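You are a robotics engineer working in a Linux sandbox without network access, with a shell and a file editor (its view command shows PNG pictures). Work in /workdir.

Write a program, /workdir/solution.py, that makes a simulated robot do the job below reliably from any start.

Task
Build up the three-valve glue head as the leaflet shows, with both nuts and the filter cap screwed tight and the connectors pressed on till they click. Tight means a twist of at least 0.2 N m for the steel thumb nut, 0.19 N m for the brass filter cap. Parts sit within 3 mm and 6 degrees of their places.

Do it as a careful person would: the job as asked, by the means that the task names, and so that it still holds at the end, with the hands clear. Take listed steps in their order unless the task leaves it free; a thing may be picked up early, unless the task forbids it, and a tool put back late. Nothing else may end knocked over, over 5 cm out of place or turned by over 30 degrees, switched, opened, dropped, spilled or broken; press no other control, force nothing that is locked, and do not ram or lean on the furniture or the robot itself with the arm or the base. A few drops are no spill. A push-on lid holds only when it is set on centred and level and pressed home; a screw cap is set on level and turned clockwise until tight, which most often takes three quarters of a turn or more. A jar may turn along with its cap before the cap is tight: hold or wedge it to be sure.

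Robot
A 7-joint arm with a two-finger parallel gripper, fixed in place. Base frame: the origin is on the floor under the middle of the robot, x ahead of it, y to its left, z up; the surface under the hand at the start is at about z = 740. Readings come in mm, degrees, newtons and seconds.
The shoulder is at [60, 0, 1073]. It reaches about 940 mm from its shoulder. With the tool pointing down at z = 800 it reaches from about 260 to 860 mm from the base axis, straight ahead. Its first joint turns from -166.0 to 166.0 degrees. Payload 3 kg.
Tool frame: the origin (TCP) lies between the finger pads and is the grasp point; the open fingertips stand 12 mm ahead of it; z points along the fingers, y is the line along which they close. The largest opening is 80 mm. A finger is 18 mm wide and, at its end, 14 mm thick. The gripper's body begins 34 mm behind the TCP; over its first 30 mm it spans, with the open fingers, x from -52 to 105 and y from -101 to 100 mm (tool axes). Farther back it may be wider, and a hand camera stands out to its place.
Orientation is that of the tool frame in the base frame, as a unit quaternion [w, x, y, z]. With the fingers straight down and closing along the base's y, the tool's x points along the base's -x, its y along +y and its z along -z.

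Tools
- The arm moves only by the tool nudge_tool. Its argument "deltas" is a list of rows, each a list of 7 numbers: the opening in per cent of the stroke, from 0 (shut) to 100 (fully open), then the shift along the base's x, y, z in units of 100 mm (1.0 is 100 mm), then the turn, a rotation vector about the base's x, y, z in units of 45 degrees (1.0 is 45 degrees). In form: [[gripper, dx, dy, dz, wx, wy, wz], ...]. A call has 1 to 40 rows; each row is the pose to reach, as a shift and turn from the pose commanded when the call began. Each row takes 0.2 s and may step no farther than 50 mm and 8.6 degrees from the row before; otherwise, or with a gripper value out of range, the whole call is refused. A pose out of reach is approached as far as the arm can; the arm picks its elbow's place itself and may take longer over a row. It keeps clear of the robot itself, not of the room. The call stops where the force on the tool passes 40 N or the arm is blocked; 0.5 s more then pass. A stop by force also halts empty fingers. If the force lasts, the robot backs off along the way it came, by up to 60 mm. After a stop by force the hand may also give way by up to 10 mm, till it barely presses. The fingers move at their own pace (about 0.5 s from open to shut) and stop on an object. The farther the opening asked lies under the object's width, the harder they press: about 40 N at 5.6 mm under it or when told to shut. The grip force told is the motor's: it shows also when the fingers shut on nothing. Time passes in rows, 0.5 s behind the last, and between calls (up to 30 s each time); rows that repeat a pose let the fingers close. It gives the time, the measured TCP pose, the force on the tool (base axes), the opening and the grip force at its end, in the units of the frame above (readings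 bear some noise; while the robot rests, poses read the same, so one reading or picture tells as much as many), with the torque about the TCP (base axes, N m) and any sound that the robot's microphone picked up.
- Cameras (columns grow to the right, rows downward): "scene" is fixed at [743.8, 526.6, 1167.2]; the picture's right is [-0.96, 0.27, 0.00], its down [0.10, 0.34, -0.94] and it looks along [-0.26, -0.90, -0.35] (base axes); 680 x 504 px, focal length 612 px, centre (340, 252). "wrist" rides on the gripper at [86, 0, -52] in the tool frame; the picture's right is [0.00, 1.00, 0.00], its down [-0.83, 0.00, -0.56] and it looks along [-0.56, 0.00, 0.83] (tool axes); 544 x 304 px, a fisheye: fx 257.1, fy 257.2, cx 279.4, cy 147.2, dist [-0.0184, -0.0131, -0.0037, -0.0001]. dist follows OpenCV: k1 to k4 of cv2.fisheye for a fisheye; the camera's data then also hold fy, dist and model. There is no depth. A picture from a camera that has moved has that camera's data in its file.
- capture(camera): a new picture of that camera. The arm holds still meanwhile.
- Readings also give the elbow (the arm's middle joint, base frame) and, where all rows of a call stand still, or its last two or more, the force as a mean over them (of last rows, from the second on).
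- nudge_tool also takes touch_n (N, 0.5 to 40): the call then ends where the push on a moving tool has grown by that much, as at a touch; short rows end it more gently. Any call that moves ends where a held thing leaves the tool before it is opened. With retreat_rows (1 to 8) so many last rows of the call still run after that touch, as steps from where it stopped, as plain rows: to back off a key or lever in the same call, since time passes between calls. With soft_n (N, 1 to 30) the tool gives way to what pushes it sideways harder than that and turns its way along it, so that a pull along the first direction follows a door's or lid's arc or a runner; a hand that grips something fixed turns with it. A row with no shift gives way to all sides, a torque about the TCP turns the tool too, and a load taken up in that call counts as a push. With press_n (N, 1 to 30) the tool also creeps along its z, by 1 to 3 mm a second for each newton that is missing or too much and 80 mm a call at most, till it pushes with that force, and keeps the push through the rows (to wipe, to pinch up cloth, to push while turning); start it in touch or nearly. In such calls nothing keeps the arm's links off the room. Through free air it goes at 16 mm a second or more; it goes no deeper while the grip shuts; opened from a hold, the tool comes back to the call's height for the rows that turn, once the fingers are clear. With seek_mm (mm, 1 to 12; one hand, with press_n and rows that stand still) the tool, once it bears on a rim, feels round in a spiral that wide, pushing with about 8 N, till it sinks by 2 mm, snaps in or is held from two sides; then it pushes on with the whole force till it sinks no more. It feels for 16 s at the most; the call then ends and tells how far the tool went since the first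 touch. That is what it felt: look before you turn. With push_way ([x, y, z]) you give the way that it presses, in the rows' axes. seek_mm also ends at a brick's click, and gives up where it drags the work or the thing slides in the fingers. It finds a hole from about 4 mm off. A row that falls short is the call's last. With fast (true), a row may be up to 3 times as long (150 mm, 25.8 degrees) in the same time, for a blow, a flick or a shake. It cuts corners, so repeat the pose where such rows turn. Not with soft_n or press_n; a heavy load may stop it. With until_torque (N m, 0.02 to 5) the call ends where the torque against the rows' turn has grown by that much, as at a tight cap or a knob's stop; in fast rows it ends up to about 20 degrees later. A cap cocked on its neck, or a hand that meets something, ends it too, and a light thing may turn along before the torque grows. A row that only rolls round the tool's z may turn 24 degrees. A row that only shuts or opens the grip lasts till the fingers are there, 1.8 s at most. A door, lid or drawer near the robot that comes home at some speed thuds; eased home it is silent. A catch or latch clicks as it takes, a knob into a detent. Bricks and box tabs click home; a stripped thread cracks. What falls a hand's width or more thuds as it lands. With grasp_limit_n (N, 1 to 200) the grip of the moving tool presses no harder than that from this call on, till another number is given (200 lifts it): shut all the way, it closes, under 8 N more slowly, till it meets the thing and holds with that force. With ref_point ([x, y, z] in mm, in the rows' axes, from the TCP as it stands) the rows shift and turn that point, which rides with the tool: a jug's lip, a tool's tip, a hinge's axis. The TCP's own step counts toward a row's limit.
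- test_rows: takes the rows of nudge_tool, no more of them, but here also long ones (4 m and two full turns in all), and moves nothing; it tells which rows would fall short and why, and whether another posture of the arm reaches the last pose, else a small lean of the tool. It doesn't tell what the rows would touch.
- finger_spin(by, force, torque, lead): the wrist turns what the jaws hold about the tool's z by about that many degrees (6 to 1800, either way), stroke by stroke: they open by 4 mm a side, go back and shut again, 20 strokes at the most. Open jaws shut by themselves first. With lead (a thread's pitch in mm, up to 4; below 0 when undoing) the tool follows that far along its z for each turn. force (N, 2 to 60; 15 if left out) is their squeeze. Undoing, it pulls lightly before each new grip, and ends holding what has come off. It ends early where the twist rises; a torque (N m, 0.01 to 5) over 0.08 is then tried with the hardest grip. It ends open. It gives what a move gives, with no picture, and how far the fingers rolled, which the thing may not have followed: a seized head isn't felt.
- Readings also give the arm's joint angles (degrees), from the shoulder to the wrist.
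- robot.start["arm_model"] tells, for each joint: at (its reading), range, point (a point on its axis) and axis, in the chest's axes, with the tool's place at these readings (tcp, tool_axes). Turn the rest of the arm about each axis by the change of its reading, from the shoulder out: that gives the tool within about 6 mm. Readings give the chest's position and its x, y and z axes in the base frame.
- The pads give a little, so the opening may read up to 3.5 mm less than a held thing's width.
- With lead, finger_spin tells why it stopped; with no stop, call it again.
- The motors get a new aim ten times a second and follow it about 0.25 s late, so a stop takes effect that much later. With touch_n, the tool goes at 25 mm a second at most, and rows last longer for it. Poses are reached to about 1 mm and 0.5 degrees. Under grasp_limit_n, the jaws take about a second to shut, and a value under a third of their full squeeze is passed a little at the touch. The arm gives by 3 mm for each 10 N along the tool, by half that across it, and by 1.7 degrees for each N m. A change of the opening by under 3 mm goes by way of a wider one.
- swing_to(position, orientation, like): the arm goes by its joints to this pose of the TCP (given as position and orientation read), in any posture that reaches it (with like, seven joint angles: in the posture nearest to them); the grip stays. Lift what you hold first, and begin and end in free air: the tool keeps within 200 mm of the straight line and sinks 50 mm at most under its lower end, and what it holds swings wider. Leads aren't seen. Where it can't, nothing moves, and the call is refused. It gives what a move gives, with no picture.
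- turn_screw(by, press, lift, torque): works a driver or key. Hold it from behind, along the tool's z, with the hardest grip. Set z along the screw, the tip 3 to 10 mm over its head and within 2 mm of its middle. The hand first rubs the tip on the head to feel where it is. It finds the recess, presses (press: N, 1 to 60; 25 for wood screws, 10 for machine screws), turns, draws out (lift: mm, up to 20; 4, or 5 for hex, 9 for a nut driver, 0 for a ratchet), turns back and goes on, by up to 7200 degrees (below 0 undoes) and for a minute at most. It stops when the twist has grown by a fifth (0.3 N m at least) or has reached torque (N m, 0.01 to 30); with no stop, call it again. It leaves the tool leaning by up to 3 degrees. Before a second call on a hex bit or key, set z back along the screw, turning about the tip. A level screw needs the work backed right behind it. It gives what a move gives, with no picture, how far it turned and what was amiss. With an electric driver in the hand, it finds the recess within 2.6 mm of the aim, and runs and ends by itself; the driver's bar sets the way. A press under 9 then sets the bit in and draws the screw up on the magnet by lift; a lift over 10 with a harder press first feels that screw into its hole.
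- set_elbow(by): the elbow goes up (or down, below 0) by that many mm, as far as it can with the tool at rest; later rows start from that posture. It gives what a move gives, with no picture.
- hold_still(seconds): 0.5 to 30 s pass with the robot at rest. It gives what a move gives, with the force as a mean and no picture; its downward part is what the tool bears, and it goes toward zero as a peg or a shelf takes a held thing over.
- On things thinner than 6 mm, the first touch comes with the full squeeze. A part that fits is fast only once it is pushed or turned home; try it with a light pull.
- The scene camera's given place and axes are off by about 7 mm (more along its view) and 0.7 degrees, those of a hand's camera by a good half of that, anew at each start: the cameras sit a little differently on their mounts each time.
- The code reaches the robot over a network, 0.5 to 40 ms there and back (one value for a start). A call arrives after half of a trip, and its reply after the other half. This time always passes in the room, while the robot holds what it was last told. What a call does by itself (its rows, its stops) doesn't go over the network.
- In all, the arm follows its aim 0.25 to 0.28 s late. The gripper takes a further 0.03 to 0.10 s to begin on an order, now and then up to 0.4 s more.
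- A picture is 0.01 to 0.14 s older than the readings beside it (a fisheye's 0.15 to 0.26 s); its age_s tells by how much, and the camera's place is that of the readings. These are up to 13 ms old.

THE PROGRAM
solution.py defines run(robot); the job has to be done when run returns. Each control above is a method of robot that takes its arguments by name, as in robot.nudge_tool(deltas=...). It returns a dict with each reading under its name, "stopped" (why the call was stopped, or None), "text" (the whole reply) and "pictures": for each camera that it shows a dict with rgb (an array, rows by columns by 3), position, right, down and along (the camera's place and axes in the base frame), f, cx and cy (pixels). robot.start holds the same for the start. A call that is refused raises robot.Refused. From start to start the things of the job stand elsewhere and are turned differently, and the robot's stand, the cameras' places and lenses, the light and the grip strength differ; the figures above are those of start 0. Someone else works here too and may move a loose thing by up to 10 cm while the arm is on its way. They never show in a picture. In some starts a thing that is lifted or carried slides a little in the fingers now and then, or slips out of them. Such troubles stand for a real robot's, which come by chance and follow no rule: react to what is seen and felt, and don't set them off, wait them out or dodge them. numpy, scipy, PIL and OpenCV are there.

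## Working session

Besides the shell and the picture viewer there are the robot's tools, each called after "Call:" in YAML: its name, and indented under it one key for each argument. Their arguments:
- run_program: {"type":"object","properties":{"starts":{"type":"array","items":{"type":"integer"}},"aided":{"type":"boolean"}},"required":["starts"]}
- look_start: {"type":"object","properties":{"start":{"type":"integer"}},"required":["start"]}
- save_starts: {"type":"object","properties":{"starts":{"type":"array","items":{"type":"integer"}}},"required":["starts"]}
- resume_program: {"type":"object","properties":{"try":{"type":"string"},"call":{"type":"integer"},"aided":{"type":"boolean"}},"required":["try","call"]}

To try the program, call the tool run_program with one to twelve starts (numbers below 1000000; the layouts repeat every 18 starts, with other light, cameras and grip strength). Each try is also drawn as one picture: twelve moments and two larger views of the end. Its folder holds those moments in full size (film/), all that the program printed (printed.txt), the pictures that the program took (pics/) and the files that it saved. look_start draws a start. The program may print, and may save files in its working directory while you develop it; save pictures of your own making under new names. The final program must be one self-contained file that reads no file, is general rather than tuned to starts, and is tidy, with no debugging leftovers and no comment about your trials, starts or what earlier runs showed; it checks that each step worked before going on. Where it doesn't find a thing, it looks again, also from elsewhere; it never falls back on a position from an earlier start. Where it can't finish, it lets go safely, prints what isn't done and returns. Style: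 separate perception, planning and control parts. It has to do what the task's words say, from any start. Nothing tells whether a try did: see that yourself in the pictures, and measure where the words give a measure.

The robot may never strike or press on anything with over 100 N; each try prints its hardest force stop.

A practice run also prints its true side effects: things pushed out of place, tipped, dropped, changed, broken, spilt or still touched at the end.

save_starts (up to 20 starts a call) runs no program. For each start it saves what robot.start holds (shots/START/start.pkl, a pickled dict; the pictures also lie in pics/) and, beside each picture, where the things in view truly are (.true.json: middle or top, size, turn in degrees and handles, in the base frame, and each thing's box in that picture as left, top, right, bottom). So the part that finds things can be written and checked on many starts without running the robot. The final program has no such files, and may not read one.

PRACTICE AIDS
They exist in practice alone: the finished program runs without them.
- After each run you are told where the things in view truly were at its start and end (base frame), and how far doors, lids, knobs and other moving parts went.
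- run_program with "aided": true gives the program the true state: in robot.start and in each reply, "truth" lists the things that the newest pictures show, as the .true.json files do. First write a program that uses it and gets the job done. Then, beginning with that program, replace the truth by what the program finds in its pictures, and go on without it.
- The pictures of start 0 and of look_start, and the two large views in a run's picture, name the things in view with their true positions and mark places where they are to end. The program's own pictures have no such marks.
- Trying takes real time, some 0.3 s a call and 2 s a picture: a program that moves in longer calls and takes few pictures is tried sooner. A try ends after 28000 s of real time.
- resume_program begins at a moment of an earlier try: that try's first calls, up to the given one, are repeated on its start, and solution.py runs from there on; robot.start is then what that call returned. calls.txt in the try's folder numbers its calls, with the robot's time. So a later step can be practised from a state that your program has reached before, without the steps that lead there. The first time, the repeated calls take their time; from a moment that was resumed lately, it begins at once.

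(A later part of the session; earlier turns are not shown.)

```bash
cd /workdir/dev; cat p3_view.py p3b_find.py
```

```text
# ----------------------------------------------------------------------------------------------
# Perception: cameras and the fitting of shapes to edges
# ----------------------------------------------------------------------------------------------


def ramp(values, zero, one):
    return np.clip((values - zero) / (one - zero), 0, 1)


def colour_maps(image, valid):
    """For each material, how much each pixel looks like it (0 to 1), judged against the green table top."""
    logs = np.log(cv2.GaussianBlur(image, (0, 0), 0.6) + 12)
    tones = np.dstack([logs[..., 0] - logs[..., 1], logs[..., 2] - logs[..., 1], logs[..., 1]])
    lit = tones[valid & (image[..., 1] > 45)]
    counts, reds, blues = np.histogram2d(lit[:, 0], lit[:, 1], 70, [(-0.6, 0.1), (-0.5, 0.2)])
    greenish = np.add.outer(reds[1:], blues[1:]) < -0.16
    peak = np.unravel_index(np.argmax(ndimage.gaussian_filter(counts * greenish, 1.5)), counts.shape)
    ground = np.array([reds[peak[0]] + 0.005, blues[peak[1]] + 0.005])
    plain = (valid & (np.abs(tones[..., :2] - ground).max(2) < 0.05)).astype(np.float32)
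    usual = np.r_[ground, np.median(tones[plain > 0, 2]) if plain.any() else 4.8]

    def spread(values):
        return cv2.resize(cv2.GaussianBlur(values[::4, ::4], (0, 0), 5), image.shape[1::-1])

    local = (spread(tones * plain[..., None]) + 0.02 * usual) / (spread(plain)[..., None] + 0.02)
    red, blue, light = np.moveaxis((tones - local).astype(np.float32), 2, 0)
    maps = {'red': ramp(red, 0.45, 0.7) * ramp(red + blue, 0.3, 0.55),
            'blue': ramp(blue - red, 0.2, 0.45) * ramp(blue, 0.12, 0.3) * ramp(light + blue, -1.2, -0.9)}
    maps['brass'] = ramp(red - blue, 0.15, 0.35) * ramp(light + red, -1.2, -0.8) * (1 - maps['red'])
    pale = np.maximum(ramp(red + blue, 0.04, 0.16), ramp(np.abs(light + 0.1), 0.45, 0.8))
    maps['grey'] = pale * (1 - np.max(list(maps.values()), 0))
    maps['thing'] = np.max(list(maps.values()), 0)
    maps['white'] = maps['thing'] * ramp(light, -0.1, 0.15)
    maps['table'] = (1 - maps['thing']) * ramp(red + blue, 0.1, 0.05)
    return maps


class Mount:
    """How the hand camera really sits, as a correction of the place that is told for it."""
    DOUBT = (3, 3, 3, 0.5, 0.5, 0.5, 0.003)

    def __init__(self):
        self.correction = np.eye(4)
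        self.zoom = 1.0


class View:
    """A picture with its camera and, for the hand camera, the state of the hand."""
    FIELD = np.radians(58)
    WOBBLE = (0.15, 0.15, 0.15, 0.04, 0.04, 0.04)

    def __init__(self, picture, mount=None, tool=None, width=80.0):
        left, _, right = np.linalg.svd(np.array([picture[k] for k in ('right', 'down', 'along')], float).T)
        self.told = shift(*picture['position'])
        self.told[:3, :3] = left @ right
        self.mount = mount or Mount()
        self.wobble = np.eye(4)
        self.focal = np.array([picture['f'], picture.get('fy', picture['f'])], float)
        self.centre = np.array([picture['cx'], picture['cy']], float)
        self.dist = np.array(picture['dist']) if picture.get('model') == 'fisheye' else None
        self.image = np.asarray(picture['rgb'])[..., :3].astype(np.float32)
        self.tool = tool
        self.fingers = [] if tool is None else [Body('hand', tool, hand_shape(width))]
        self.covers = {}

    def grid(self):
        height, width = self.image.shape[:2]
        return np.dstack(np.meshgrid(np.arange(width), np.arange(height)))

    def maps(self):
        return colour_maps(self.image, self.free(()) > 0)

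    def free(self, bodies):
        """1 where the picture shows neither the hand nor any of the bodies, else 0."""
        coarse = self.grid[::2, ::2]
        covered, far = ~self.frames(coarse, 0), None
        for body in (*self.fingers, *bodies):
            key = body.kind, body.pose.tobytes()
            if key not in self.covers:
                far = self.eye + 3000 * self.rays(coarse).reshape(-1, 3) if far is None else far
                self.covers[key] = body.hides(self.eye, far, 1.5).reshape(covered.shape)
            covered = covered | self.covers[key]
        return cv2.resize(np.float32(~covered), self.image.shape[1::-1], interpolation=cv2.INTER_NEAREST)

    def scale(self, point):
        """Pixels to a mm at the point."""
        return self.focal[0] / np.linalg.norm(point - self.eye)

    @property
    def pose(self):
        return self.told @ self.mount.correction @ self.wobble

    @property
    def eye(self):
        return self.pose[:3, 3]

    def bend(self, angle):
        k, square = self.dist, angle * angle
        return 1 + square * (k[0] + square * (k[1] + square * (k[2] + square * k[3])))

    def pixels(self, local):
        side = np.hypot(local[..., 0], local[..., 1]) + 1e-9
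        if self.dist is None:
            scale = 1 / np.maximum(local[..., 2], 1e-3)
        else:
            angle = np.minimum(np.arctan2(side, local[..., 2]), 1.3)
            scale = angle * self.bend(angle) / side
        return local[..., :2] * scale[..., None] * self.focal * self.mount.zoom + self.centre

    def project(self, points):
        return self.pixels(apply(inverse(self.pose), points))

    def rays(self, pixels):
        flat = (np.asarray(pixels, float) - self.centre) / self.focal / self.mount.zoom
        side = np.linalg.norm(flat, axis=-1, keepdims=True) + 1e-9
        angle = np.arctan(side) if self.dist is None else np.minimum(side, 1.15)
        if self.dist is not None:
            for _ in range(6):
                angle = np.minimum(side, 1.15) / self.bend(angle)
        return np.concatenate([flat / side * np.sin(angle), np.cos(angle)], -1) @ self.pose[:3, :3].T

    def on_level(self, pixels, z):
        rays = self.rays(pixels)
        return self.eye + rays * ((z - self.eye[2]) / np.minimum(rays[..., 2:], -1e-3))

    def frames(self, pixels, border=3):
        height, width = self.image.shape[:2]
        inside = ((pixels >= border) & (pixels <= (width - 1 - border, height - 1 - border))).all(-1)
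        if self.dist is not None:
            inside &= np.linalg.norm((pixels - self.centre) / self.focal, axis=-1) < self.FIELD - border / self.focal[0]
        return inside

    def sees(self, points, others=()):
        seen = self.frames(self.project(points))
        for body in (*self.fingers, *others):
            index = np.flatnonzero(seen)
            if len(index):
                seen[index] = ~body.hides(self.eye, points[index])
        return seen


def sample(image, pixels, how=cv2.INTER_LINEAR, border=cv2.BORDER_REPLICATE):
    pixels = np.asarray(pixels, np.float32)
    grid = pixels if pixels.ndim == 3 else pixels[None]
    values = cv2.remap(image, grid[..., 0], grid[..., 1], how, borderMode=border)
    return values if pixels.ndim == 3 else values[0]


def match_edges(view, body, others, span):
    """Seeks the picture's edge across each visible outline point of the body, up to span pixels off.

    Gives the points, the edge normals in the picture, the offsets found and their weights.
    """
    eye = view.eye
    local, tangents = body.shape.outline(apply(inverse(body.pose), eye))
    points = apply(body.pose, local)
    seen = view.sees(points, [body] + [o for o in others if o is not body])
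    if not seen.any():
        return np.zeros((0, 3)), np.zeros((0, 2)), np.zeros(0), np.zeros(0)
    points, tangents = points[seen], tangents[seen] @ body.pose[:3, :3].T
    pixels = view.project(points)
    along = unit(view.project(points + 0.1 * tangents) - pixels)
    across = np.stack([along[:, 1], -along[:, 0]], 1)
    steps = np.arange(-span - 1, span + 1.01, 0.25)
    line = pixels[:, None] + steps[:, None] * across[:, None]
    profile = sum(sample(view.image, line + k * along[:, None], cv2.INTER_CUBIC) for k in (-1, 0, 1)) / 3
    slope = np.linalg.norm(profile[:, 4:] - profile[:, :-4], axis=2)
    steps = steps[3:-3]
    before, here, after = slope[:, :-2], slope[:, 1:-1], slope[:, 2:]
    merit = np.sqrt(np.minimum(here, 90)) * np.exp(-(steps / span) ** 2) * ((here >= before) & (here >= after))
    pick = np.arange(len(points)), merit.argmax(1)
    curve = np.minimum(before[pick] - 2 * here[pick] + after[pick], -1e-6)
    offsets = steps[pick[1]] + 0.125 * np.clip((before[pick] - after[pick]) / curve, -1, 1)
    weights = np.clip((here[pick] - 5) / 20, 0, 1) * (merit[pick] > 0)
    return points, across, offsets, weights


def edge_rates(view, frame, points, across):
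    """How far the edges move in the picture as the points follow a twist of the frame."""
    pixels = view.project(points)
    pull = np.stack([((view.project(points + 0.02 * axis) - pixels) * across).sum(1) / 0.02
                     for axis in frame[:3, :3].T], 1)
    return np.c_[pull, np.cross(apply(inverse(frame), points), pull) * np.pi / 180]


def trust(offsets, weights, span):
    return weights / (1 + (offsets / np.maximum(0.45, 0.3 * span)) ** 2) ** 2 / 0.5 ** 2


def agreement(offsets, weights):
    return float(np.mean(weights * np.exp(-(offsets / 0.9) ** 2)))


def fit(body, views, doubt, others=(), off=3.0, frame=None):
    """Moves the body, which may be some mm off, till its outline lies on the edges of the views.

    doubt: how unsure its pose is, as six standard deviations in the frame (level and at its middle if left out).
    Gives the share of the outline that found an edge.
    """
    first = shift(*body.middle) if frame is None else frame
    frame, local = first, inverse(first) @ body.pose
    stiffness = np.diag(1 / np.maximum(doubt, 1e-3) ** 2)
    for narrowing in (1, 0.65, 0.4, 0):
        blocks = []
        for view in views:
            span = round(float(np.clip(narrowing * off * view.scale(body.middle), 1.5 + narrowing, 14)) * 4) / 4
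            points, across, offsets, weights = match_edges(view, body, others, span)
            if len(points):
                blocks.append((edge_rates(view, frame, points, across), offsets, weights, np.full(len(points), span)))
        if sum(len(block[1]) for block in blocks) < 8:
            return 0.0
        rates, offsets, weights, spans = (np.concatenate(part) for part in zip(*blocks))
        drift, step = twist_of(inverse(first) @ frame), np.zeros(6)
        for width in (2 * spans, spans, spans):
            weighed = rates.T * trust(offsets - rates @ step, weights, width)
            step = np.linalg.solve(weighed @ rates + stiffness, weighed @ offsets - stiffness @ drift)
        frame = nudged(frame, step)
        body.pose = frame @ local
    return agreement(offsets - rates @ step, weights)


def calibrate(views, bodies, doubts, spans=(4, 3, 2, 1.5, 1.5)):
    """Fits the camera's mount together with the bodies and the small pose errors of each view."""
    mount = views[0].mount
    sigma = np.r_[Mount.DOUBT, np.ravel(doubts), np.tile(View.WOBBLE, len(views))]
    stiffness = np.diag(1 / np.maximum(sigma, 1e-4) ** 2)
    firsts = [b.pose for b in bodies]
    for span in spans:
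        blocks = []
        for (v, view), (b, body) in itertools.product(enumerate(views), enumerate(bodies)):
            points, across, offsets, weights = match_edges(view, body, bodies, span)
            if len(points):
                rates = np.zeros((len(points), len(sigma)))
                at = 7 + 6 * (len(bodies) + v)
                rates[:, :6] = rates[:, at:at + 6] = -edge_rates(view, view.pose, points, across)
                rates[:, 6] = ((view.project(points) - view.centre) * across).sum(1)
                rates[:, 7 + 6 * b:13 + 6 * b] = edge_rates(view, body.pose, points, across)
                blocks.append((rates, offsets, weights))
        rates, offsets, weights = (np.concatenate(part) for part in zip(*blocks))
        drift = np.concatenate([twist_of(mount.correction), [mount.zoom - 1]]
                               + [twist_of(inverse(f) @ b.pose) for f, b in zip(firsts, bodies)]
                               + [twist_of(view.wobble) for view in views])
        step = np.zeros(len(sigma))
        for width in (2 * span, span, span):
            weighed = rates.T * trust(offsets - rates @ step, weights, width) / 4
            step = np.linalg.solve(weighed @ rates + stiffness, weighed @ offsets - stiffness @ drift)
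        mount.correction, mount.zoom = nudged(mount.correction, step[:6]), mount.zoom + step[6]
        twists = step[7:].reshape(-1, 6)
        for body, twist in zip(bodies, twists):
            body.pose = nudged(body.pose, twist)
        for view, twist in zip(views, twists[len(bodies):]):
            view.wobble = nudged(view.wobble, twist)
    return agreement(offsets - rates @ step, weights)


# ----------------------------------------------------------------------------------------------
# Perception: silhouettes and the search for things
# ----------------------------------------------------------------------------------------------


class Window:
    """A small, straight picture cut out of a view, centred on a point and scaled in mm at that point."""
    BAND = cv2.getStructuringElement(cv2.MORPH_ELLIPSE, (7, 7))

    def __init__(self, view, centre, half, pitch):
        self.eye, self.pitch = view.eye, pitch
        self.range = np.linalg.norm(centre - self.eye)
        along = (centre - self.eye) / self.range
        right = unit(np.cross(along, view.pose[:3, 1]))
        self.axes = np.array([right, np.cross(along, right), along])
        steps = np.arange(-half, half + 1) * pitch
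        self.pixels = view.project(centre + np.dstack(np.meshgrid(steps, steps)) @ self.axes[:2])

    def place(self, points):
        """Where points show, in pixels from the window's middle."""
        local = (points - self.eye) @ self.axes.T
        return local[..., :2] * (self.range / self.pitch / np.maximum(local[..., 2:], 0.2 * self.range))

    def stencil(self, body, half):
        """Weights for the body's silhouette and for a narrow band round it, each summing to 1."""
        mask = np.zeros((2 * half + 1, 2 * half + 1), np.uint8)
        spots = ((self.place(apply(body.pose, body.shape.corners)) + half) * 16).astype(np.int32)
        for part in body.shape.spans:
            cv2.fillConvexPoly(mask, cv2.convexHull(spots[part]), 1, cv2.LINE_4, 4)
        band = cv2.dilate(mask, self.BAND) - mask
        return [layer * np.float32(1 / max(1, cv2.countNonZero(layer))) for layer in (mask, band)]


class Evidence:
    """What some views show of one kind of thing, leaving out what the bodies already known explain."""

    def __init__(self, kind, views, known):
        self.kind, self.shape, self.views = kind, SHAPES[kind], views
        self.pitch = float(np.clip(self.shape.radius / 18, 1, 6))
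        self.reach = float(np.clip(0.4 * self.shape.radius, 12, 50))
        self.layers = []
        inner, outer = COLOURS[kind]
        for view in views:
            free = view.free(known)
            self.layers.append(cv2.merge([view.maps[inner] * free, -view.maps[outer] * free, free]))

    def hints(self, frame, half_x, half_y, height, allowed):
        """Spots in a rectangle round the frame's origin where the views agree on a patch of the thing's colour."""
        breadth = self.shape.sizes[1]
        pitch = breadth / 6
        xs, ys = np.arange(-half_x, half_x, pitch), np.arange(-half_y, half_y, pitch)
        points = apply(frame, lattice(xs, ys, [0])).reshape(len(xs), len(ys), 3) * (1, 1, 0) + height * Z
        votes = sum(sample(layers, view.project(points), border=cv2.BORDER_CONSTANT)
                    for view, layers in zip(self.views, self.layers))
        near, far = (cv2.GaussianBlur(votes, (0, 0), spread) for spread in (1.5, 6))
        hope = near[..., 0] / (near[..., 2] + 0.3) - far[..., 0] / (far[..., 2] + 0.3)
        hopeful = (hope > 0.12) & allowed(points)
        points, hope, spots = points[hopeful], hope[hopeful], []
        while len(hope) and len(spots) < 40:
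            spots.append(points[hope.argmax()])
            apart = np.linalg.norm(points - spots[-1], axis=1) > 1.3 * self.reach
            points, hope = points[apart], hope[apart]
        return spots

    def scores(self, centre, turns, offsets):
        """How well the silhouettes match (1 at best), for each turn and each offset of the middle from centre."""
        half = int(1.15 * self.shape.radius / self.pitch) + 4
        spare = int(1.3 * np.linalg.norm(offsets, axis=-1).max() / self.pitch) + 1
        cuts = []
        for view, layers in zip(self.views, self.layers):
            if view.frames(view.project(centre), -0.5 * self.shape.radius * view.scale(centre)):
                window = Window(view, centre, half + spare, self.pitch)
                cut = sample(layers, window.pixels, border=cv2.BORDER_CONSTANT)
                cuts.append((cut[..., 2].mean() ** 2 / window.range, window, cut))
        cuts = sorted(cuts, key=lambda entry: -entry[0])[:4]
        bodies = [Body(self.kind, shift(*centre) @ t @ shift(*-self.shape.middle)) for t in turns]
        total, weight = np.zeros((2, len(turns), *offsets.shape[:2]))
        for _, window, cut in cuts:
            spots = window.place(centre + offsets) + spare
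            votes, free = np.ascontiguousarray(cut[..., :2]), np.ascontiguousarray(cut[..., 2])
            for k, body in enumerate(bodies):
                inside, band = window.stencil(body, half)
                total[k] += sample(cv2.matchTemplate(votes, cv2.merge([inside, band]), cv2.TM_CCORR), spots)
                weight[k] += sample(cv2.matchTemplate(free, inside, cv2.TM_CCORR), spots)
        return total / np.maximum(weight, 0.8 + 0.4 * (len(cuts) > 1))

    def likeness(self, body):
        return float(self.scores(body.middle, [shift(*-body.place) @ body.pose], np.zeros((1, 1, 3)))[0, 0, 0])

    def matches(self, spots, rests, level=TABLE):
        """For each spot and rest, the body on the level nearby whose silhouettes match best, with its score."""
        steps = np.linspace(-self.reach, self.reach, 2 * int(self.reach / self.pitch) + 1)
        offsets = lattice(steps, steps, [0]).reshape(len(steps), len(steps), 3)
        found = []
        for spot, rest in itertools.product(spots, rests):
            turns = [turn(Z, yaw) @ rest.turn for yaw in rest.yaws]
            centre = np.array([spot[0], spot[1], level + rest.height])
            for _ in range(2):
                scores = self.scores(centre, turns, offsets)
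                k, i, j = np.unravel_index(scores.argmax(), scores.shape)
                centre = centre + offsets[i, j]
                if scores[k, i, j] < 0.35 or np.abs(offsets[i, j]).max() < self.reach - 0.1:
                    break
            if scores[k, i, j] > 0.25:
                pose = shift(*centre) @ turns[k] @ shift(*-self.shape.middle)
                found.append((scores[k, i, j], Body(self.kind, pose)))
        return sorted(found, key=lambda entry: -entry[0])
```

```bash
cd /workdir/dev; cat p4_bench.py p5_plan.py
```

```text
# ----------------------------------------------------------------------------------------------
# Perception: what stands where on the bench
# ----------------------------------------------------------------------------------------------

ON_LEVEL = np.array([1, 1, 0, 0, 0, 1.0])


def bench_bearing(view):
    """The direction in which the view shows the table top within the arm's reach, or None."""
    points = lattice(range(-700, 701, 20), range(-700, 701, 20), [TABLE])
    points = points[np.abs(np.hypot(points[:, 0], points[:, 1]) - 500) < 200]
    pixels = view.project(points)
    green = sample(view.maps['table'], pixels) * view.frames(pixels)
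    return bearing(green @ points) if green.sum() > 100 else None


def find_manifold(views):
    """Seeks the manifold's bright top, then slides the whole shape along it, either way round, to fit the edges."""
    evidence = Evidence('deck', views, [])
    spots = evidence.hints(np.eye(4), 900, 900, TABLE + DECK, lambda p: abs(np.hypot(p[..., 0], p[..., 1]) - 580) < 280)
    best, found = 0.2, None
    for score, deck in evidence.matches(spots, [Rest('deck')], TABLE + DECK)[:4]:
        fit(deck, views, 10 * ON_LEVEL, off=10)
        middle = deck.shape.middle[0]
        for slide, flip in itertools.product(range(-40, 41, 10), (0, 180)):
            body = Body('manifold', deck.pose @ shift(middle + slide) @ turn(Z, flip) @ shift(-middle, 0, -DECK))
            merit = fit(body, views, 10 * ON_LEVEL, off=8) ** 2 * (score + 0.3)
            if merit > best:
                best, found = merit, body
    return found


def align_camera(close, wide, manifold):
    """Learns how the camera sits, and the manifold's exact place, from close views all round it and wider ones.

    Gives the share of the manifold's outline that then lies on edges in the close views.
    """
    usable = []
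    for view in close:
        trials = [Body('manifold', shift(*offset) @ manifold.pose) for offset in lattice(*[range(-18, 19, 9)] * 2, [0])]
        shares = [fit(body, [view], (8, 8, 4, 0.5, 0.5, 1.5), off=6) for body in trials]
        best = trials[int(np.argmax(shares))]
        if fit(best, [view], (8, 8, 4, 0.5, 0.5, 1.5)) > 0.45:
            view.wobble = inverse(view.pose) @ manifold.pose @ inverse(best.pose) @ view.pose
            usable.append(view)
    if len(usable) < 3:
        return 0.0
    calibrate(usable, [manifold], [15 * ON_LEVEL], spans=(2, 4, 3, 2))
    calibrate(usable + wide, [manifold], [15 * ON_LEVEL], spans=(3, 2, 1.5))
    return fit(manifold, usable, 0 * ON_LEVEL, off=0)


def find_leaflet(views, manifold):
    """Seeks the leaflet behind the manifold by its lower border: paper on the inside of it, table on the outside."""
    def border(grow):
        half = LEAFLET_HALF_WIDTH + grow
        return np.vstack([lattice(np.linspace(-half, half, 15), [0], [-grow]), lattice((-half, half), [0], (20, 45, 70))])

    def votes_for(colour, grow, yaw):
        points = apply(manifold.pose, places[:, None] + apply(turn(Z, yaw) @ LEAFLET_LEAN, border(grow)))
        return np.array([sample(view.maps[colour] * view.free([manifold]), view.project(points),
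                                border=cv2.BORDER_CONSTANT) for view in views])

    places = lattice(range(-300, 351, 8), range(100, 451, 6), [0])
    best, found = 0.5, None
    for yaw in np.arange(-24, 25, 2):
        votes = (votes_for('thing', -7, yaw) * votes_for('table', 7, yaw)).max(0).mean(1)
        if votes.max() > best:
            best, found = votes.max(), Body('leaflet', manifold.pose @ shift(*places[votes.argmax()]) @ turn(Z, yaw))
    return found if found and fit(found, views, 10 * ON_LEVEL, [manifold], off=8) > 0.3 else None


def map_ground(views, frame, known):
    """Heights over the table, on a 5 mm grid in the frame, of the walls and of whatever else no known body explains.

    A room is convex, so there is no wall between the robot and the table top that was seen.
    Also gives where on that grid a part may lie.
    """
    pitch = 5
    size = np.array(Room.SIZE) // pitch
    cells = lattice(range(size[0]), range(size[1]), [0]) * pitch + (*Room.LOW + pitch / 2, 0)
    layers = [np.dstack([view.maps['table'], view.maps['thing']]) * view.free(known)[..., None] for view in views]

    def votes(height):
        points = apply(frame, cells + height * Z).reshape(*size, 3)
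        return sum(sample(layer, view.project(points), border=cv2.BORDER_CONSTANT) > 0.6
                   for view, layer in zip(views, layers))

    def hull(spots):
        return cv2.fillConvexPoly(np.zeros(size, np.uint8), cv2.convexHull(np.int32(spots[:, ::-1])), 1) > 0

    green, other = np.moveaxis(votes(0), 2, 0)
    labels = ndimage.label(ndimage.binary_opening(green > 2 * other, iterations=3))[0]
    top = np.argwhere(labels == 1 + np.bincount(labels.ravel(), minlength=2)[1:].argmax())
    stand = (apply(inverse(frame), SHOULDER + 200 * spokes(12))[:, :2] - Room.LOW) / pitch
    clutter = (other > 0) & hull(top)
    bulky = ndimage.binary_dilation(ndimage.binary_opening(clutter & (green == 0), iterations=7), iterations=5)
    ground = np.zeros(size)
    for seen, assumed, breadth in ((0, 30, 2), (30, 60, 2), (60, 120, 5), (120, 280, 7)):
        clutter = ndimage.binary_opening(clutter & (votes(seen)[..., 0] == 0), iterations=breadth)
        ground[clutter] = assumed
    ground[~hull(np.vstack([top, stand]))] = 1000
    return ground, ndimage.binary_erosion(hull(top), iterations=2) & ~bulky


def look_alikes(body):
    """The body, and poses of it that a rough match of silhouettes does not tell from its own."""
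    moves = [np.eye(4)]
    if body.kind in ('bar', 'rack'):
        moves += [shift(x) for x in (-20, -10, 10, 20)]
    elif body.kind in PERIODS and tilt_of(body.pose) % 170 < 20:
        moves += [turn(Z, yaw) for yaw in (90, 180, 270)]
    return [Body(body.kind, body.pose @ move) for move in moves]


def refit(body, views, others, starts, doubt, frame=None):
    """The best fit of the body from several first poses, and the share of its outline that found an edge."""
    trials = [Body(body.kind, start) for start in starts]
    shares = [fit(trial, views, doubt, others, off=3, frame=frame) for trial in trials]
    best = int(np.argmax(np.array(shares) - 0.05 * (np.arange(len(shares)) > 0)))
    return trials[best], shares[best]


class Bench:
    """What is known of the things on the bench. fitted: the bodies on their seats, by kind and number of the seat."""
    SEARCH_ORDER = ('bar', 'cap', 'tube', 'seal', 'rack', 'coil', 'connector', 'nut', 'filter', 'plunger')
    CONVINCING = 0.45

    def __init__(self, manifold, leaflet, views):
        self.manifold, self.leaflet = manifold, leaflet
        self.loose, self.fitted = [], {}
        self.chart(views)

    @property
    def bodies(self):
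        return [self.manifold, self.leaflet, *self.loose, *self.fitted.values()]

    def besides(self, body):
        return [other for other in self.bodies if other is not body]

    def chart(self, views):
        self.ground, self.top = map_ground(views, self.manifold.pose, self.bodies)

    def room(self, without=None):
        return Room(self.manifold.pose, self.ground, self.besides(without))

    def seat(self, kind, index):
        if kind == 'connector':
            return self.fitted['coil', index].pose @ SOCKET
        return self.manifold.pose @ PARTS[kind].seats[index]

    def on_table(self, points):
        cells = (apply(inverse(self.manifold.pose), points)[..., :2] - Room.LOW) // 5
        cells = np.clip(cells.astype(int), 0, np.subtract(self.top.shape, 1))
        return self.top[cells[..., 0], cells[..., 1]]

    def of_kind(self, kind):
        return [b for b in self.loose if b.kind == kind]

    def missing(self, kind):
        count = len(PARTS[kind].seats) if kind in PARTS else 1
        return count - sum(b.kind == kind for b in self.bodies)

    def is_clear(self, body):
        """Whether the body's core lies outside all that is known."""
        core = (body.points + 2 * body.middle) / 3
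        return all(other.shape.clearance(apply(inverse(other.pose), core)).min() > 0 for other in self.bodies)

    def confirm(self, body, views):
        """Takes the exact place of a loose body from the views. False if they don't show it there."""
        others = self.besides(body)
        seen, share = refit(body, views, others, [body.pose], (2, 2, 0, 0, 0, 4))
        racked = body.kind == 'plunger' and tilt_of(body.pose) < 20
        merit = share if racked else share * (Evidence(body.kind, views, others).likeness(seen) + 0.3)
        if merit > 0.8 * self.CONVINCING:
            body.pose = seen.pose
        return merit > 0.8 * self.CONVINCING

    def review(self, views):
        """Forgets the loose things that the views have in plain sight and do not show where they were."""
        for body in list(self.loose):
            clear = [view for view in views if view.scale(body.middle) > 0.7
                     and view.sees(body.points[body.points[:, 2] >= body.middle[2]], self.besides(body)).mean() > 0.9]
            if clear and not self.confirm(body, clear):
                self.loose.remove(body)

    def candidates(self, kind, views, area, spins, level):
        """Bodies of the kind that the views show in the area, each with its merit, the best first."""
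        evidence = Evidence(kind, views, self.bodies)
        rests = [Rest(kind, spin) for spin in spins]
        spots = evidence.hints(*area, level + np.mean([rest.height for rest in rests]), self.on_table)
        tried, found = [], []
        for _, match in evidence.matches(spots, rests, level):
            same = any(np.linalg.norm(match.middle - b.middle) < 5 and abs(match.pose[2] - b.pose[2]).max() < 0.1
                       for b in tried)
            if not same and len(tried) < 3 * len(rests) + 3 * self.missing(kind):
                tried.append(match)
                for body in look_alikes(match):
                    share = fit(body, views, (5, 5, 0, 0, 0, 10), self.bodies, off=4)
                    if share > 0.3:
                        found.append((share * (evidence.likeness(body) + 0.3), body))
        return sorted(found, key=lambda entry: -entry[0])

    def search(self, views, area, tumbled=False):
        """Adds the missing things that the views show in the area (a frame and two half widths)."""
        for kind in self.SEARCH_ORDER:
            if kind == 'plunger':
                self.stock_rack(views)
            spins = [np.eye(4)] * (kind != 'plunger') + (PARTS[kind].lies if tumbled and kind in PARTS else [])
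            if self.missing(kind) and spins:
                for merit, body in self.candidates(kind, views, area, spins, TABLE):
                    if merit > self.CONVINCING and self.missing(kind) and self.is_clear(body):
                        self.loose.append(body)

    def stock_rack(self, views):
        for rack, slot in itertools.product(self.of_kind('rack'), RACK_SLOTS):
            body = Body('plunger', rack.pose @ slot)
            if self.missing('plunger') and all(distance(b.pose, body.pose) > 10 for b in self.of_kind('plunger')):
                if fit(body, views, ON_LEVEL, self.bodies, off=2) > 0.5:
                    self.loose.append(body)

# ----------------------------------------------------------------------------------------------
# Planning: reach, room, routes and grasps
# ----------------------------------------------------------------------------------------------

SHOULDER = np.array([60.0, 0.0, 1073.0])
UPPER_ARM, FOREARM, WRIST_BACK, WRIST_ASIDE = 326.6, 392.8, 207.0, 88.0
DOWN = np.diag([-1.0, 1.0, -1.0, 1.0])
ROLL_RANGE = (-190.0, 100.0)
BITE, SNUG = 6.0, 8.0
FINGERTIPS = np.array([[-9.0, 0, 12], [9, 0, 12]])
WRIST_BALL = 72 * unit(lattice((-2, -1, 0, 1, 2), (-2, -1, 0, 1, 2), (-2, -1)))


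def stance_of(pose):
    """A tool pose as six numbers: its place, its lean from straight down and its roll, as the last joint counts it."""
    along = pose[:3, 2]
    lean = unit([along[1], -along[0], 0]) * angle_between(along, -Z)
    roll = bearing(pose[:3, 3] - SHOULDER) - yaw_of(turn(lean, -1) @ pose @ DOWN)
    return np.r_[pose[:3, 3], lean[:2], wrap(roll + 45) - 45]


def pose_of(stance):
    yaw = bearing(stance[:3] - SHOULDER) - stance[5]
    return shift(*stance[:3]) @ turn([*stance[3:5], 0], 1) @ turn(Z, yaw) @ DOWN


def wrist_of(pose):
    along = pose[:3, 2]
    flange = pose[:3, 3] - WRIST_BACK * along
    out = (flange - SHOULDER) * (1, 1, 0)
    return flange - WRIST_ASIDE * unit(out - (out @ along) * along)


def strain(pose):
    """How awkward a tool pose is for the arm: 0 at ease, infinite out of reach."""
    line = wrist_of(pose) - SHOULDER
    stretch, aside = np.linalg.norm(line), np.hypot(*line[:2])
    if stretch > UPPER_ARM + FOREARM - 8 or aside < 170:
        return np.inf
    roll = stance_of(pose)[5]
    dip = np.arccos(np.clip((stretch ** 2 + FOREARM ** 2 - UPPER_ARM ** 2) / (2 * stretch * FOREARM), -1, 1))
    pitch = bearing([pose[:2, 2] @ line[:2] / aside, pose[2, 2]])
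    bend = bearing([aside, line[2]]) - np.degrees(dip) - 12 - pitch
    if bend < -15 or not ROLL_RANGE[0] < roll < ROLL_RANGE[1]:
        return np.inf
    return max(0, stretch - 690) / 2 + max(0, 15 - bend) / 2 + max(0, abs(roll + 45) - 115) / 4


class Room:
    """The heights of all that stands on and round the bench, as a map in the manifold's frame with 1 mm cells."""
    LOW, SIZE = np.array([-800, -700]), (1600, 1300)
    MARGINS = {6: 0.0, 4: 4.0, 2: 16.0, 1: 30.0, 0: 45.0}
    TRAVEL_MARGIN, TALLEST_LOOSE = 10, 50.0

    def __init__(self, frame, ground, bodies):
        self.frame, self.back = frame, inverse(frame)
        self.heights = cv2.resize(np.float32(ground), self.SIZE[::-1], interpolation=cv2.INTER_NEAREST)
        self.layers = {}
        for body in bodies:
            for solid in body.shape.solids:
                self.stamp(solid, self.back @ body.pose)

    def stamp(self, solid, pose):
        corners = apply(pose, solid.corners)
        spots = corners[:, :2] - self.LOW
        low = np.clip(np.floor(spots.min(0)).astype(int), 0, np.subtract(self.SIZE, 1))
        high = np.clip(np.ceil(spots.max(0)).astype(int) + 1, low + 1, self.SIZE)
        inside = np.zeros(high - low, np.uint8)
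        cv2.fillConvexPoly(inside, cv2.convexHull(np.int32((spots - low)[:, ::-1] * 16)), 1, cv2.LINE_8, 4)
        x, y = np.ogrid[low[0]:high[0], low[1]:high[1]]
        roof = np.full(inside.shape, corners[:, 2].max())
        for plane in solid.planes:
            normal = pose[:3, :3] @ plane[:3]
            if normal[2] > 0.3:
                offset = plane[3] + normal @ (pose[:3, 3] - (*self.LOW, 0))
                roof = np.minimum(roof, (offset - normal[0] * x - normal[1] * y) / normal[2])
        patch = self.heights[low[0]:high[0], low[1]:high[1]]
        np.maximum(patch, roof * inside, out=patch)

    def grown(self, margin):
        if margin not in self.layers:
            disc = cv2.getStructuringElement(cv2.MORPH_ELLIPSE, (2 * margin + 1,) * 2)
            self.layers[margin] = cv2.dilate(self.heights, disc)
        return self.layers[margin]

    def cloud(self, pose, points):
        """The map cells and the heights of points that ride with the tool, and of the arm's wrist."""
        local = np.vstack([apply(self.back @ pose, points), apply(self.back, wrist_of(pose) + WRIST_BALL)])
        cells = np.clip((local[:, :2] - self.LOW + 0.5).astype(int), 0, np.subtract(self.SIZE, 1))
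        return tuple(cells.T), local[:, 2]

    def cramp(self, pose, points):
        """A cost that grows as the way straight down to the pose gets narrow; infinite where it is blocked."""
        cells, heights = self.cloud(pose, points)
        cost = np.inf
        for margin in sorted(self.MARGINS):
            if (self.grown(margin)[cells] > heights).any():
                break
            cost = self.MARGINS[margin]
        return cost

    def safe_height(self, pose, points):
        """The least height of the tool at which it can travel there, also over a part that was moved unseen."""
        cells, heights = self.cloud(pose, points)
        under = np.maximum(self.grown(self.TRAVEL_MARGIN)[cells], self.TALLEST_LOOSE)
        return pose[2, 3] + (under - heights).max() + self.TRAVEL_MARGIN

    def clearings(self, top, near):
        """Spots on the table top (a mask with 5 mm cells) with much room round them and at an easy reach."""
        room = cv2.distanceTransform(np.uint8((self.heights[::5, ::5] < 2) & top), cv2.DIST_L2, 5) * 5
        cells = np.argwhere(room > 40)
        spots = apply(self.frame, np.c_[cells * 5 + self.LOW, np.zeros(len(cells))])
        reach = np.hypot(*(spots - SHOULDER)[:, :2].T)
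        merit = (np.minimum(room[tuple(cells.T)], 140) - 0.5 * np.maximum(0, np.abs(reach - 520) - 90)
                 - 0.04 * np.linalg.norm(spots - near, axis=1))
        chosen = []
        while len(chosen) < 4 and merit.max(initial=-np.inf) > -np.inf:
            chosen.append(spots[merit.argmax()])
            merit[np.linalg.norm(spots - chosen[-1], axis=1) < 70] = -np.inf
        return chosen


def route(start, goal, room, points):
    """Legs from start to goal: straight up, across no higher than need be, straight down. None if there is no way."""
    a, b = stance_of(start), stance_of(goal)
    length = np.hypot(*(b - a)[:2]) + 2 * (abs(b[5] - a[5]) + 2 * np.hypot(*(b - a)[3:5]))
    if length < 6:
        return [[start, goal]]
    along = np.linspace(0, length, int(length / 10) + 2)
    for pull in (0, 80, 160, 260):
        stances = a + np.outer(along / length, b - a)
        inward = unit((SHOULDER - stances[:, :3]) * (1, 1, 0))
        stances[:, :3] += inward * pull * np.sin(np.pi * along / length)[:, None]
        needs = np.array([room.safe_height(pose_of(s), points) for s in stances])
        slope = 0.7 * np.maximum(0, np.abs(along - along[:, None]) - 25)
        stances[:, 2] = np.maximum(stances[:, 2], (needs - slope).max(1))
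        across = [pose_of(s) for s in stances]
        if stances[:, 2].max() < TABLE + 520 and all(np.isfinite(strain(p)) for p in across[2:-2]):
            return [[start, across[0]], across, [across[-1], goal]]
    return None


def outlook(camera, target, span, roll, pitch):
    """The tool pose from which the hand camera sees the target from so far off, clear of the fingers.

    camera: its pose in the tool frame. pitch: how far the hand tips to make it look more steeply down.
    """
    pose = turn(Z, bearing(target - SHOULDER) - roll) @ turn(Y, pitch) @ DOWN
    return shift(*target - apply(pose @ camera, span * unit([0, -0.08, 1]))) @ pose
```

```bash
cd /workdir/dev; cat p5b_grasp.py p6_arm.py
```

```text
def fanned(kind):
    """The turns about its z that leave a part the same."""
    return [turn(Z, yaw) for yaw in range(0, 360, PERIODS.get(kind, 5))]


@functools.lru_cache(None)
def holds_of(kind):
    """Each way to hold a kind of part, as the tool's pose in its frame and the grip; from above first."""
    holds = []
    for lean, grip in itertools.product(sorted(range(-180, 180, 5), key=abs), PARTS[kind].grips):
        hold = grip.frame @ turn(Y, lean) @ DOWN @ shift(z=-BITE)
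        if SHAPES[kind].clearance(apply(hold, hand_points(round(grip.width + SNUG)))).min() > 0:
            holds.append((hold, grip))
    return holds


def slant(pose):
    """The cost of a tool pose that leans, or whose fingers do not close along a level line."""
    lean, skew = angle_between(pose[:3, 2], -Z), abs(angle_between(pose[:3, 1], Z) - 90)
    return 0.6 * lean + 3 * skew if lean < 56 and skew < 16 else np.inf


def nearest_rest(kind, pose):
    """The rest into which a part settles from the pose, as its tilt, and how far it has to tip for that."""
    def tip(spin):
        return angle_between(spin[2, :3], pose[2, :3]) if kind in PERIODS else abs(tilt_of(spin) - tilt_of(pose))

    spin = min([np.eye(4)] * (kind != 'plunger') + PARTS[kind].lies, key=tip)
    return tilt_of(spin), tip(spin)


class Grasp:
    """A pose of the tool at a part, with the opening of the fingers there and its cost."""

    def __init__(self, pose=None, opening=0, cost=np.inf):
        self.pose, self.opening, self.cost = pose, opening, cost


class Transfer:
    """One carry of a body: how it is taken, and how it is let go, on its seat or else on the table."""

    def __init__(self, body=None, grip=None, take=Grasp(), leave=Grasp(), seats=False):
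        self.body, self.grip, self.take, self.leave, self.seats = body, grip, take, leave, seats
        self.cost = take.cost + leave.cost


class Planner:
    """Plans how a loose body gets to its seat. barred: tool poses that have proved to be out of reach."""

    def __init__(self, bench, body, seat, barred=()):
        self.bench, self.body, self.seat, self.barred = bench, body, seat, barred
        self.kind, self.part = body.kind, PARTS[body.kind]
        self.room = bench.room(without=body)

    def plan(self):
        """A transfer straight to the seat, or else one that leaves the part lying better; None if there is neither."""
        for transfer in (self.direct, self.by_way_of_table):
            best = transfer()
            if np.isfinite(best.cost):
                return best
        return None

    def choose(self, options, width, plays, roll=-45.0, pull=0.03):
        """The best grasp among poses with their costs. plays: how much wider than the part the fingers may open."""
        best = Grasp()
        options = [(cost + slant(pose), pose) for cost, pose in options]
        options = [(cost + strain(pose) + pull * abs(stance_of(pose)[5] - roll), pose)
                   for cost, pose in options if cost < np.inf]
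        for cost, pose in sorted(options, key=lambda option: option[0]):
            if cost >= best.cost:
                break
            if not any(distance(pose, bar) < 30 and np.linalg.norm(gap(pose, bar)[1]) < 14 for bar in self.barred):
                for rank, play in enumerate(plays):
                    opening = round(width + play)
                    total = cost + 8 * rank + self.room.cramp(pose, hand_points(opening))
                    best = min(best, Grasp(pose, opening, total), key=lambda grasp: grasp.cost)
        return best

    def taking(self, hold, grip):
        """The best grasp with the hold where the part is, and the hold that it gives with the fingertips off the ground."""
        options, floor = [], self.body.points[:, 2].min() + 1
        for spin in fanned(self.kind):
            pose = self.body.pose @ spin @ hold
            if pose[2, 2] < -0.5:
                lift = max(0.0, floor - apply(pose, FINGERTIPS)[:, 2].min())
                options += [(grip.cost + 2 * lift, shift(z=lift) @ pose)] * bool(lift < 6.5)
        take = self.choose(options, grip.width, (2 * SNUG, SNUG))
        return take, None if take.pose is None else inverse(self.body.pose) @ take.pose

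    def seating(self, hold, grip, roll):
        """The best grasp with which the part, so held, is put on its seat."""
        if (self.part.thread or self.kind == 'connector') and angle_between(hold[:3, 2], -Z) > 2:
            return Grasp()
        options = [(0.0, self.seat @ spin @ hold) for spin in fanned(self.kind)]
        return self.choose(options, grip.width, (SNUG, SNUG - 3), *((-160.0, 0.15) if self.part.thread else (roll,)))

    def direct(self):
        best = Transfer()
        for hold, grip in holds_of(self.kind):
            if slant(hold) + grip.cost < best.cost:
                take, held = self.taking(hold, grip)
                if take.cost + slant(hold) < best.cost:
                    leave = self.seating(held, grip, stance_of(take.pose)[5])
                    best = min(best, Transfer(self.body, grip, take, leave, True), key=lambda t: t.cost)
        return best

    def by_way_of_table(self):
        """Sets the part down where there is room, tipped toward upright as far as the hand can."""
        options = []
        for hold, grip in holds_of(self.kind):
            take, held = self.taking(hold, grip)
            for lean in range(-55, 56, 5) if take.cost < np.inf else ():
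                tool = turn(Y, lean) @ DOWN
                tilt, tip = nearest_rest(self.kind, tool @ inverse(held))
                height = -apply(tool @ inverse(held), self.body.shape.corners)[:, 2].min()
                fall = max(0.0, 1.5 - height - apply(tool, hand_points(round(grip.width)))[:, 2].min())
                if tip < 21 and fall < 6:
                    cost = 150 * round(tilt / 90) + 3 * tip + 3 * fall
                    options.append((take.cost + cost + slant(tool), cost, shift(z=height + fall) @ tool, held, grip, take))
        best, spots = Transfer(), self.room.clearings(self.bench.top, self.body.place)
        for least, cost, tool, held, grip, take in sorted(options, key=lambda option: option[0]):
            if least < best.cost:
                poses = [shift(*spot) @ turn(Z, yaw) @ tool for spot in spots for yaw in range(0, 360, 15)]
                leave = self.choose([(cost + self.prospect(pose @ inverse(held)), pose) for pose in poses],
                                    grip.width, (2 * SNUG,))
                best = min(best, Transfer(self.body, grip, take, leave), key=lambda t: t.cost)
        return best

    def upright_holds(self):
        return [(hold, grip) for hold, grip in holds_of(self.kind)
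                if slant(hold) < 1 and self.seating(hold, grip, -45.0).cost < np.inf]

    def prospect(self, pose):
        """How awkward it will be to take the part again from the pose."""
        if tilt_of(pose) > 45:
            tipping = shift(*pose[:3, 3]) @ turn(Z, bearing(pose[:3, 2])) @ turn(Y, 45) @ DOWN
            return min(100.0, strain(tipping))
        if self.kind not in PERIODS:
            return 0.0
        return min([100.0] + [grip.cost + strain(pose @ spin @ hold)
                              for hold, grip in self.upright_holds for spin in fanned(self.kind)])


def free_sweep(room, pose, points):
    """The longest span of rolls through which the upright hand turns at the pose without touching anything."""
    rolls = np.arange(-170.0, 81.0, 5.0)
    stance = stance_of(pose)[:5]
    labels, count = ndimage.label([room.cramp(pose_of(np.r_[stance, roll]), points) <= Room.MARGINS[4] for roll in rolls])
    if not count:
        return None
    span = rolls[labels == 1 + np.bincount(labels)[1:].argmax()]
    return span[0], span[-1]

# ----------------------------------------------------------------------------------------------
# Control: moving the arm
# ----------------------------------------------------------------------------------------------


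class Trouble(Exception):
    """A step that did not work out."""


class Slip(Trouble):
    """The part has left the fingers."""


def paced(poses, step, angle=8.0):
    """Rows along the poses (the first is where the tool is), none longer than step or turning more than angle."""
    gaps = [np.linalg.norm(gap(a, b), axis=1) for a, b in zip(poses, poses[1:])]
    clock = np.r_[0, np.cumsum([max(move / step, spin / angle) + 1e-6 for move, spin in gaps])]
    marks = np.interp(np.linspace(0, clock[-1], int(clock[-1]) + 2)[1:], clock, np.arange(len(poses)))
    firsts = np.minimum(marks.astype(int), len(poses) - 2)
    return [between(poses[k], poses[k + 1], mark - k) for k, mark in zip(firsts, marks)]


class Arm:
    """The arm, the gripper and the hand camera. Moves are reckoned from the pose as it was last read."""
    COMPLIANCE = np.array([0.15, 0.15, 0.3])

    def __init__(self, robot):
        self.robot = robot
        self.reading = robot.start
        self.opening = self.width
        self.mount = Mount()
        self.camera = inverse(self.pose) @ View(robot.start['pictures']['wrist']).told
        self.loaded = False

    @property
    def pose(self):
        w, x, y, z = self.reading['orientation']
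        pose = shift(*self.reading['position'])
        pose[:3, :3] = Rotation.from_quat([x, y, z, w]).as_matrix()
        return pose

    @property
    def width(self):
        return float(self.reading['width'])

    @property
    def force(self):
        return np.array(self.reading.get('mean force', self.reading['wrist_force']), float)

    @property
    def heard(self):
        return str(self.reading.get('heard') or '')

    def rows(self, start, poses):
        grip = float(np.clip(self.opening / 0.8, 0, 100))
        return [[grip, *map(float, np.r_[move / 100, spin / 45])] for move, spin in (gap(start, p) for p in poses)]

    def send(self, poses, **options):
        """Runs the rows, in as many calls as they need. False if one was stopped."""
        start = self.pose
        while poses:
            turned = np.cumsum([np.linalg.norm(gap(a, b)[1]) for a, b in zip([start, *poses], poses[:40])])
            count = max(1, np.count_nonzero(turned < 170))
            self.reading = self.robot.nudge_tool(deltas=self.rows(start, poses[:count]), **options)
            if self.loaded and (self.width < 4 or 'left the tool' in str(self.reading['stopped'])):
                raise Slip('the part slipped out of the fingers')
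            if self.reading['stopped']:
                return False
            start, poses = poses[count - 1], poses[count:]
        return True

    def move(self, goal, step=20.0, rest=0, **options):
        return self.send(paced([self.pose, goal], step) + [goal] * rest, **options)

    def rise(self, height, step=15.0, **options):
        return self.move(shift(z=height) @ self.pose, step, **options)

    def reaches(self, poses):
        """Asks the robot whether it can run through the poses."""
        poses = paced([self.pose, *poses], 120, 30)
        return 'would fall short' not in self.robot.test_rows(deltas=self.rows(self.pose, poses[:40]))

    def follow(self, legs):
        """Runs the legs of a route, slowly on the way up and down, and comes to rest at their ends."""
        speeds = (15, 25 if self.loaded else 42, 15) if len(legs) == 3 else (15,)
        rows = []
        for leg, speed in zip(legs, speeds):
            if len(leg) > 2 or distance(*leg) > 1 or len(legs) == 1:
                rows += paced(leg, speed) + [leg[-1]]
        if not self.send(rows + rows[-1:]):
            raise Trouble(f'the arm was stopped on its way ({self.reading["stopped"]})')

    def settle(self, goal, slack=0.45):
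        """Takes out the small error with which a pose is reached."""
        for _ in range(6):
            move, spin = gap(self.pose, goal)
            if np.hypot(*move[:2]) < slack and abs(move[2]) < 2 * slack and np.linalg.norm(spin) < 0.7:
                return
            if not self.move(between(self.pose, goal, 0.85), 10, rest=1):
                return

    def unload(self, keep=0.0):
        """Gives way to the force on the tool, so that nothing springs when the fingers open. keep: a push to leave."""
        if 'mean force' not in self.reading:
            self.send([self.pose] * 3)
        for _ in range(4):
            excess, axes = self.force - keep * Z, self.pose[:3, :3]
            if np.linalg.norm(excess) < 4:
                return
            self.move(shift(*0.8 * axes @ (self.COMPLIANCE * (excess @ axes))) @ self.pose, 3, rest=3)

    def squeeze(self, force):
        self.opening = 0.0
        self.send([self.pose] * 2, grasp_limit_n=force)

    def open(self, width):
        self.opening, self.loaded = width, False
        self.send([self.pose] * 2)

    def look(self):
        reply = self.robot.capture(camera='wrist')
        return View(reply['pictures']['wrist'], self.mount, self.pose, self.width)
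```

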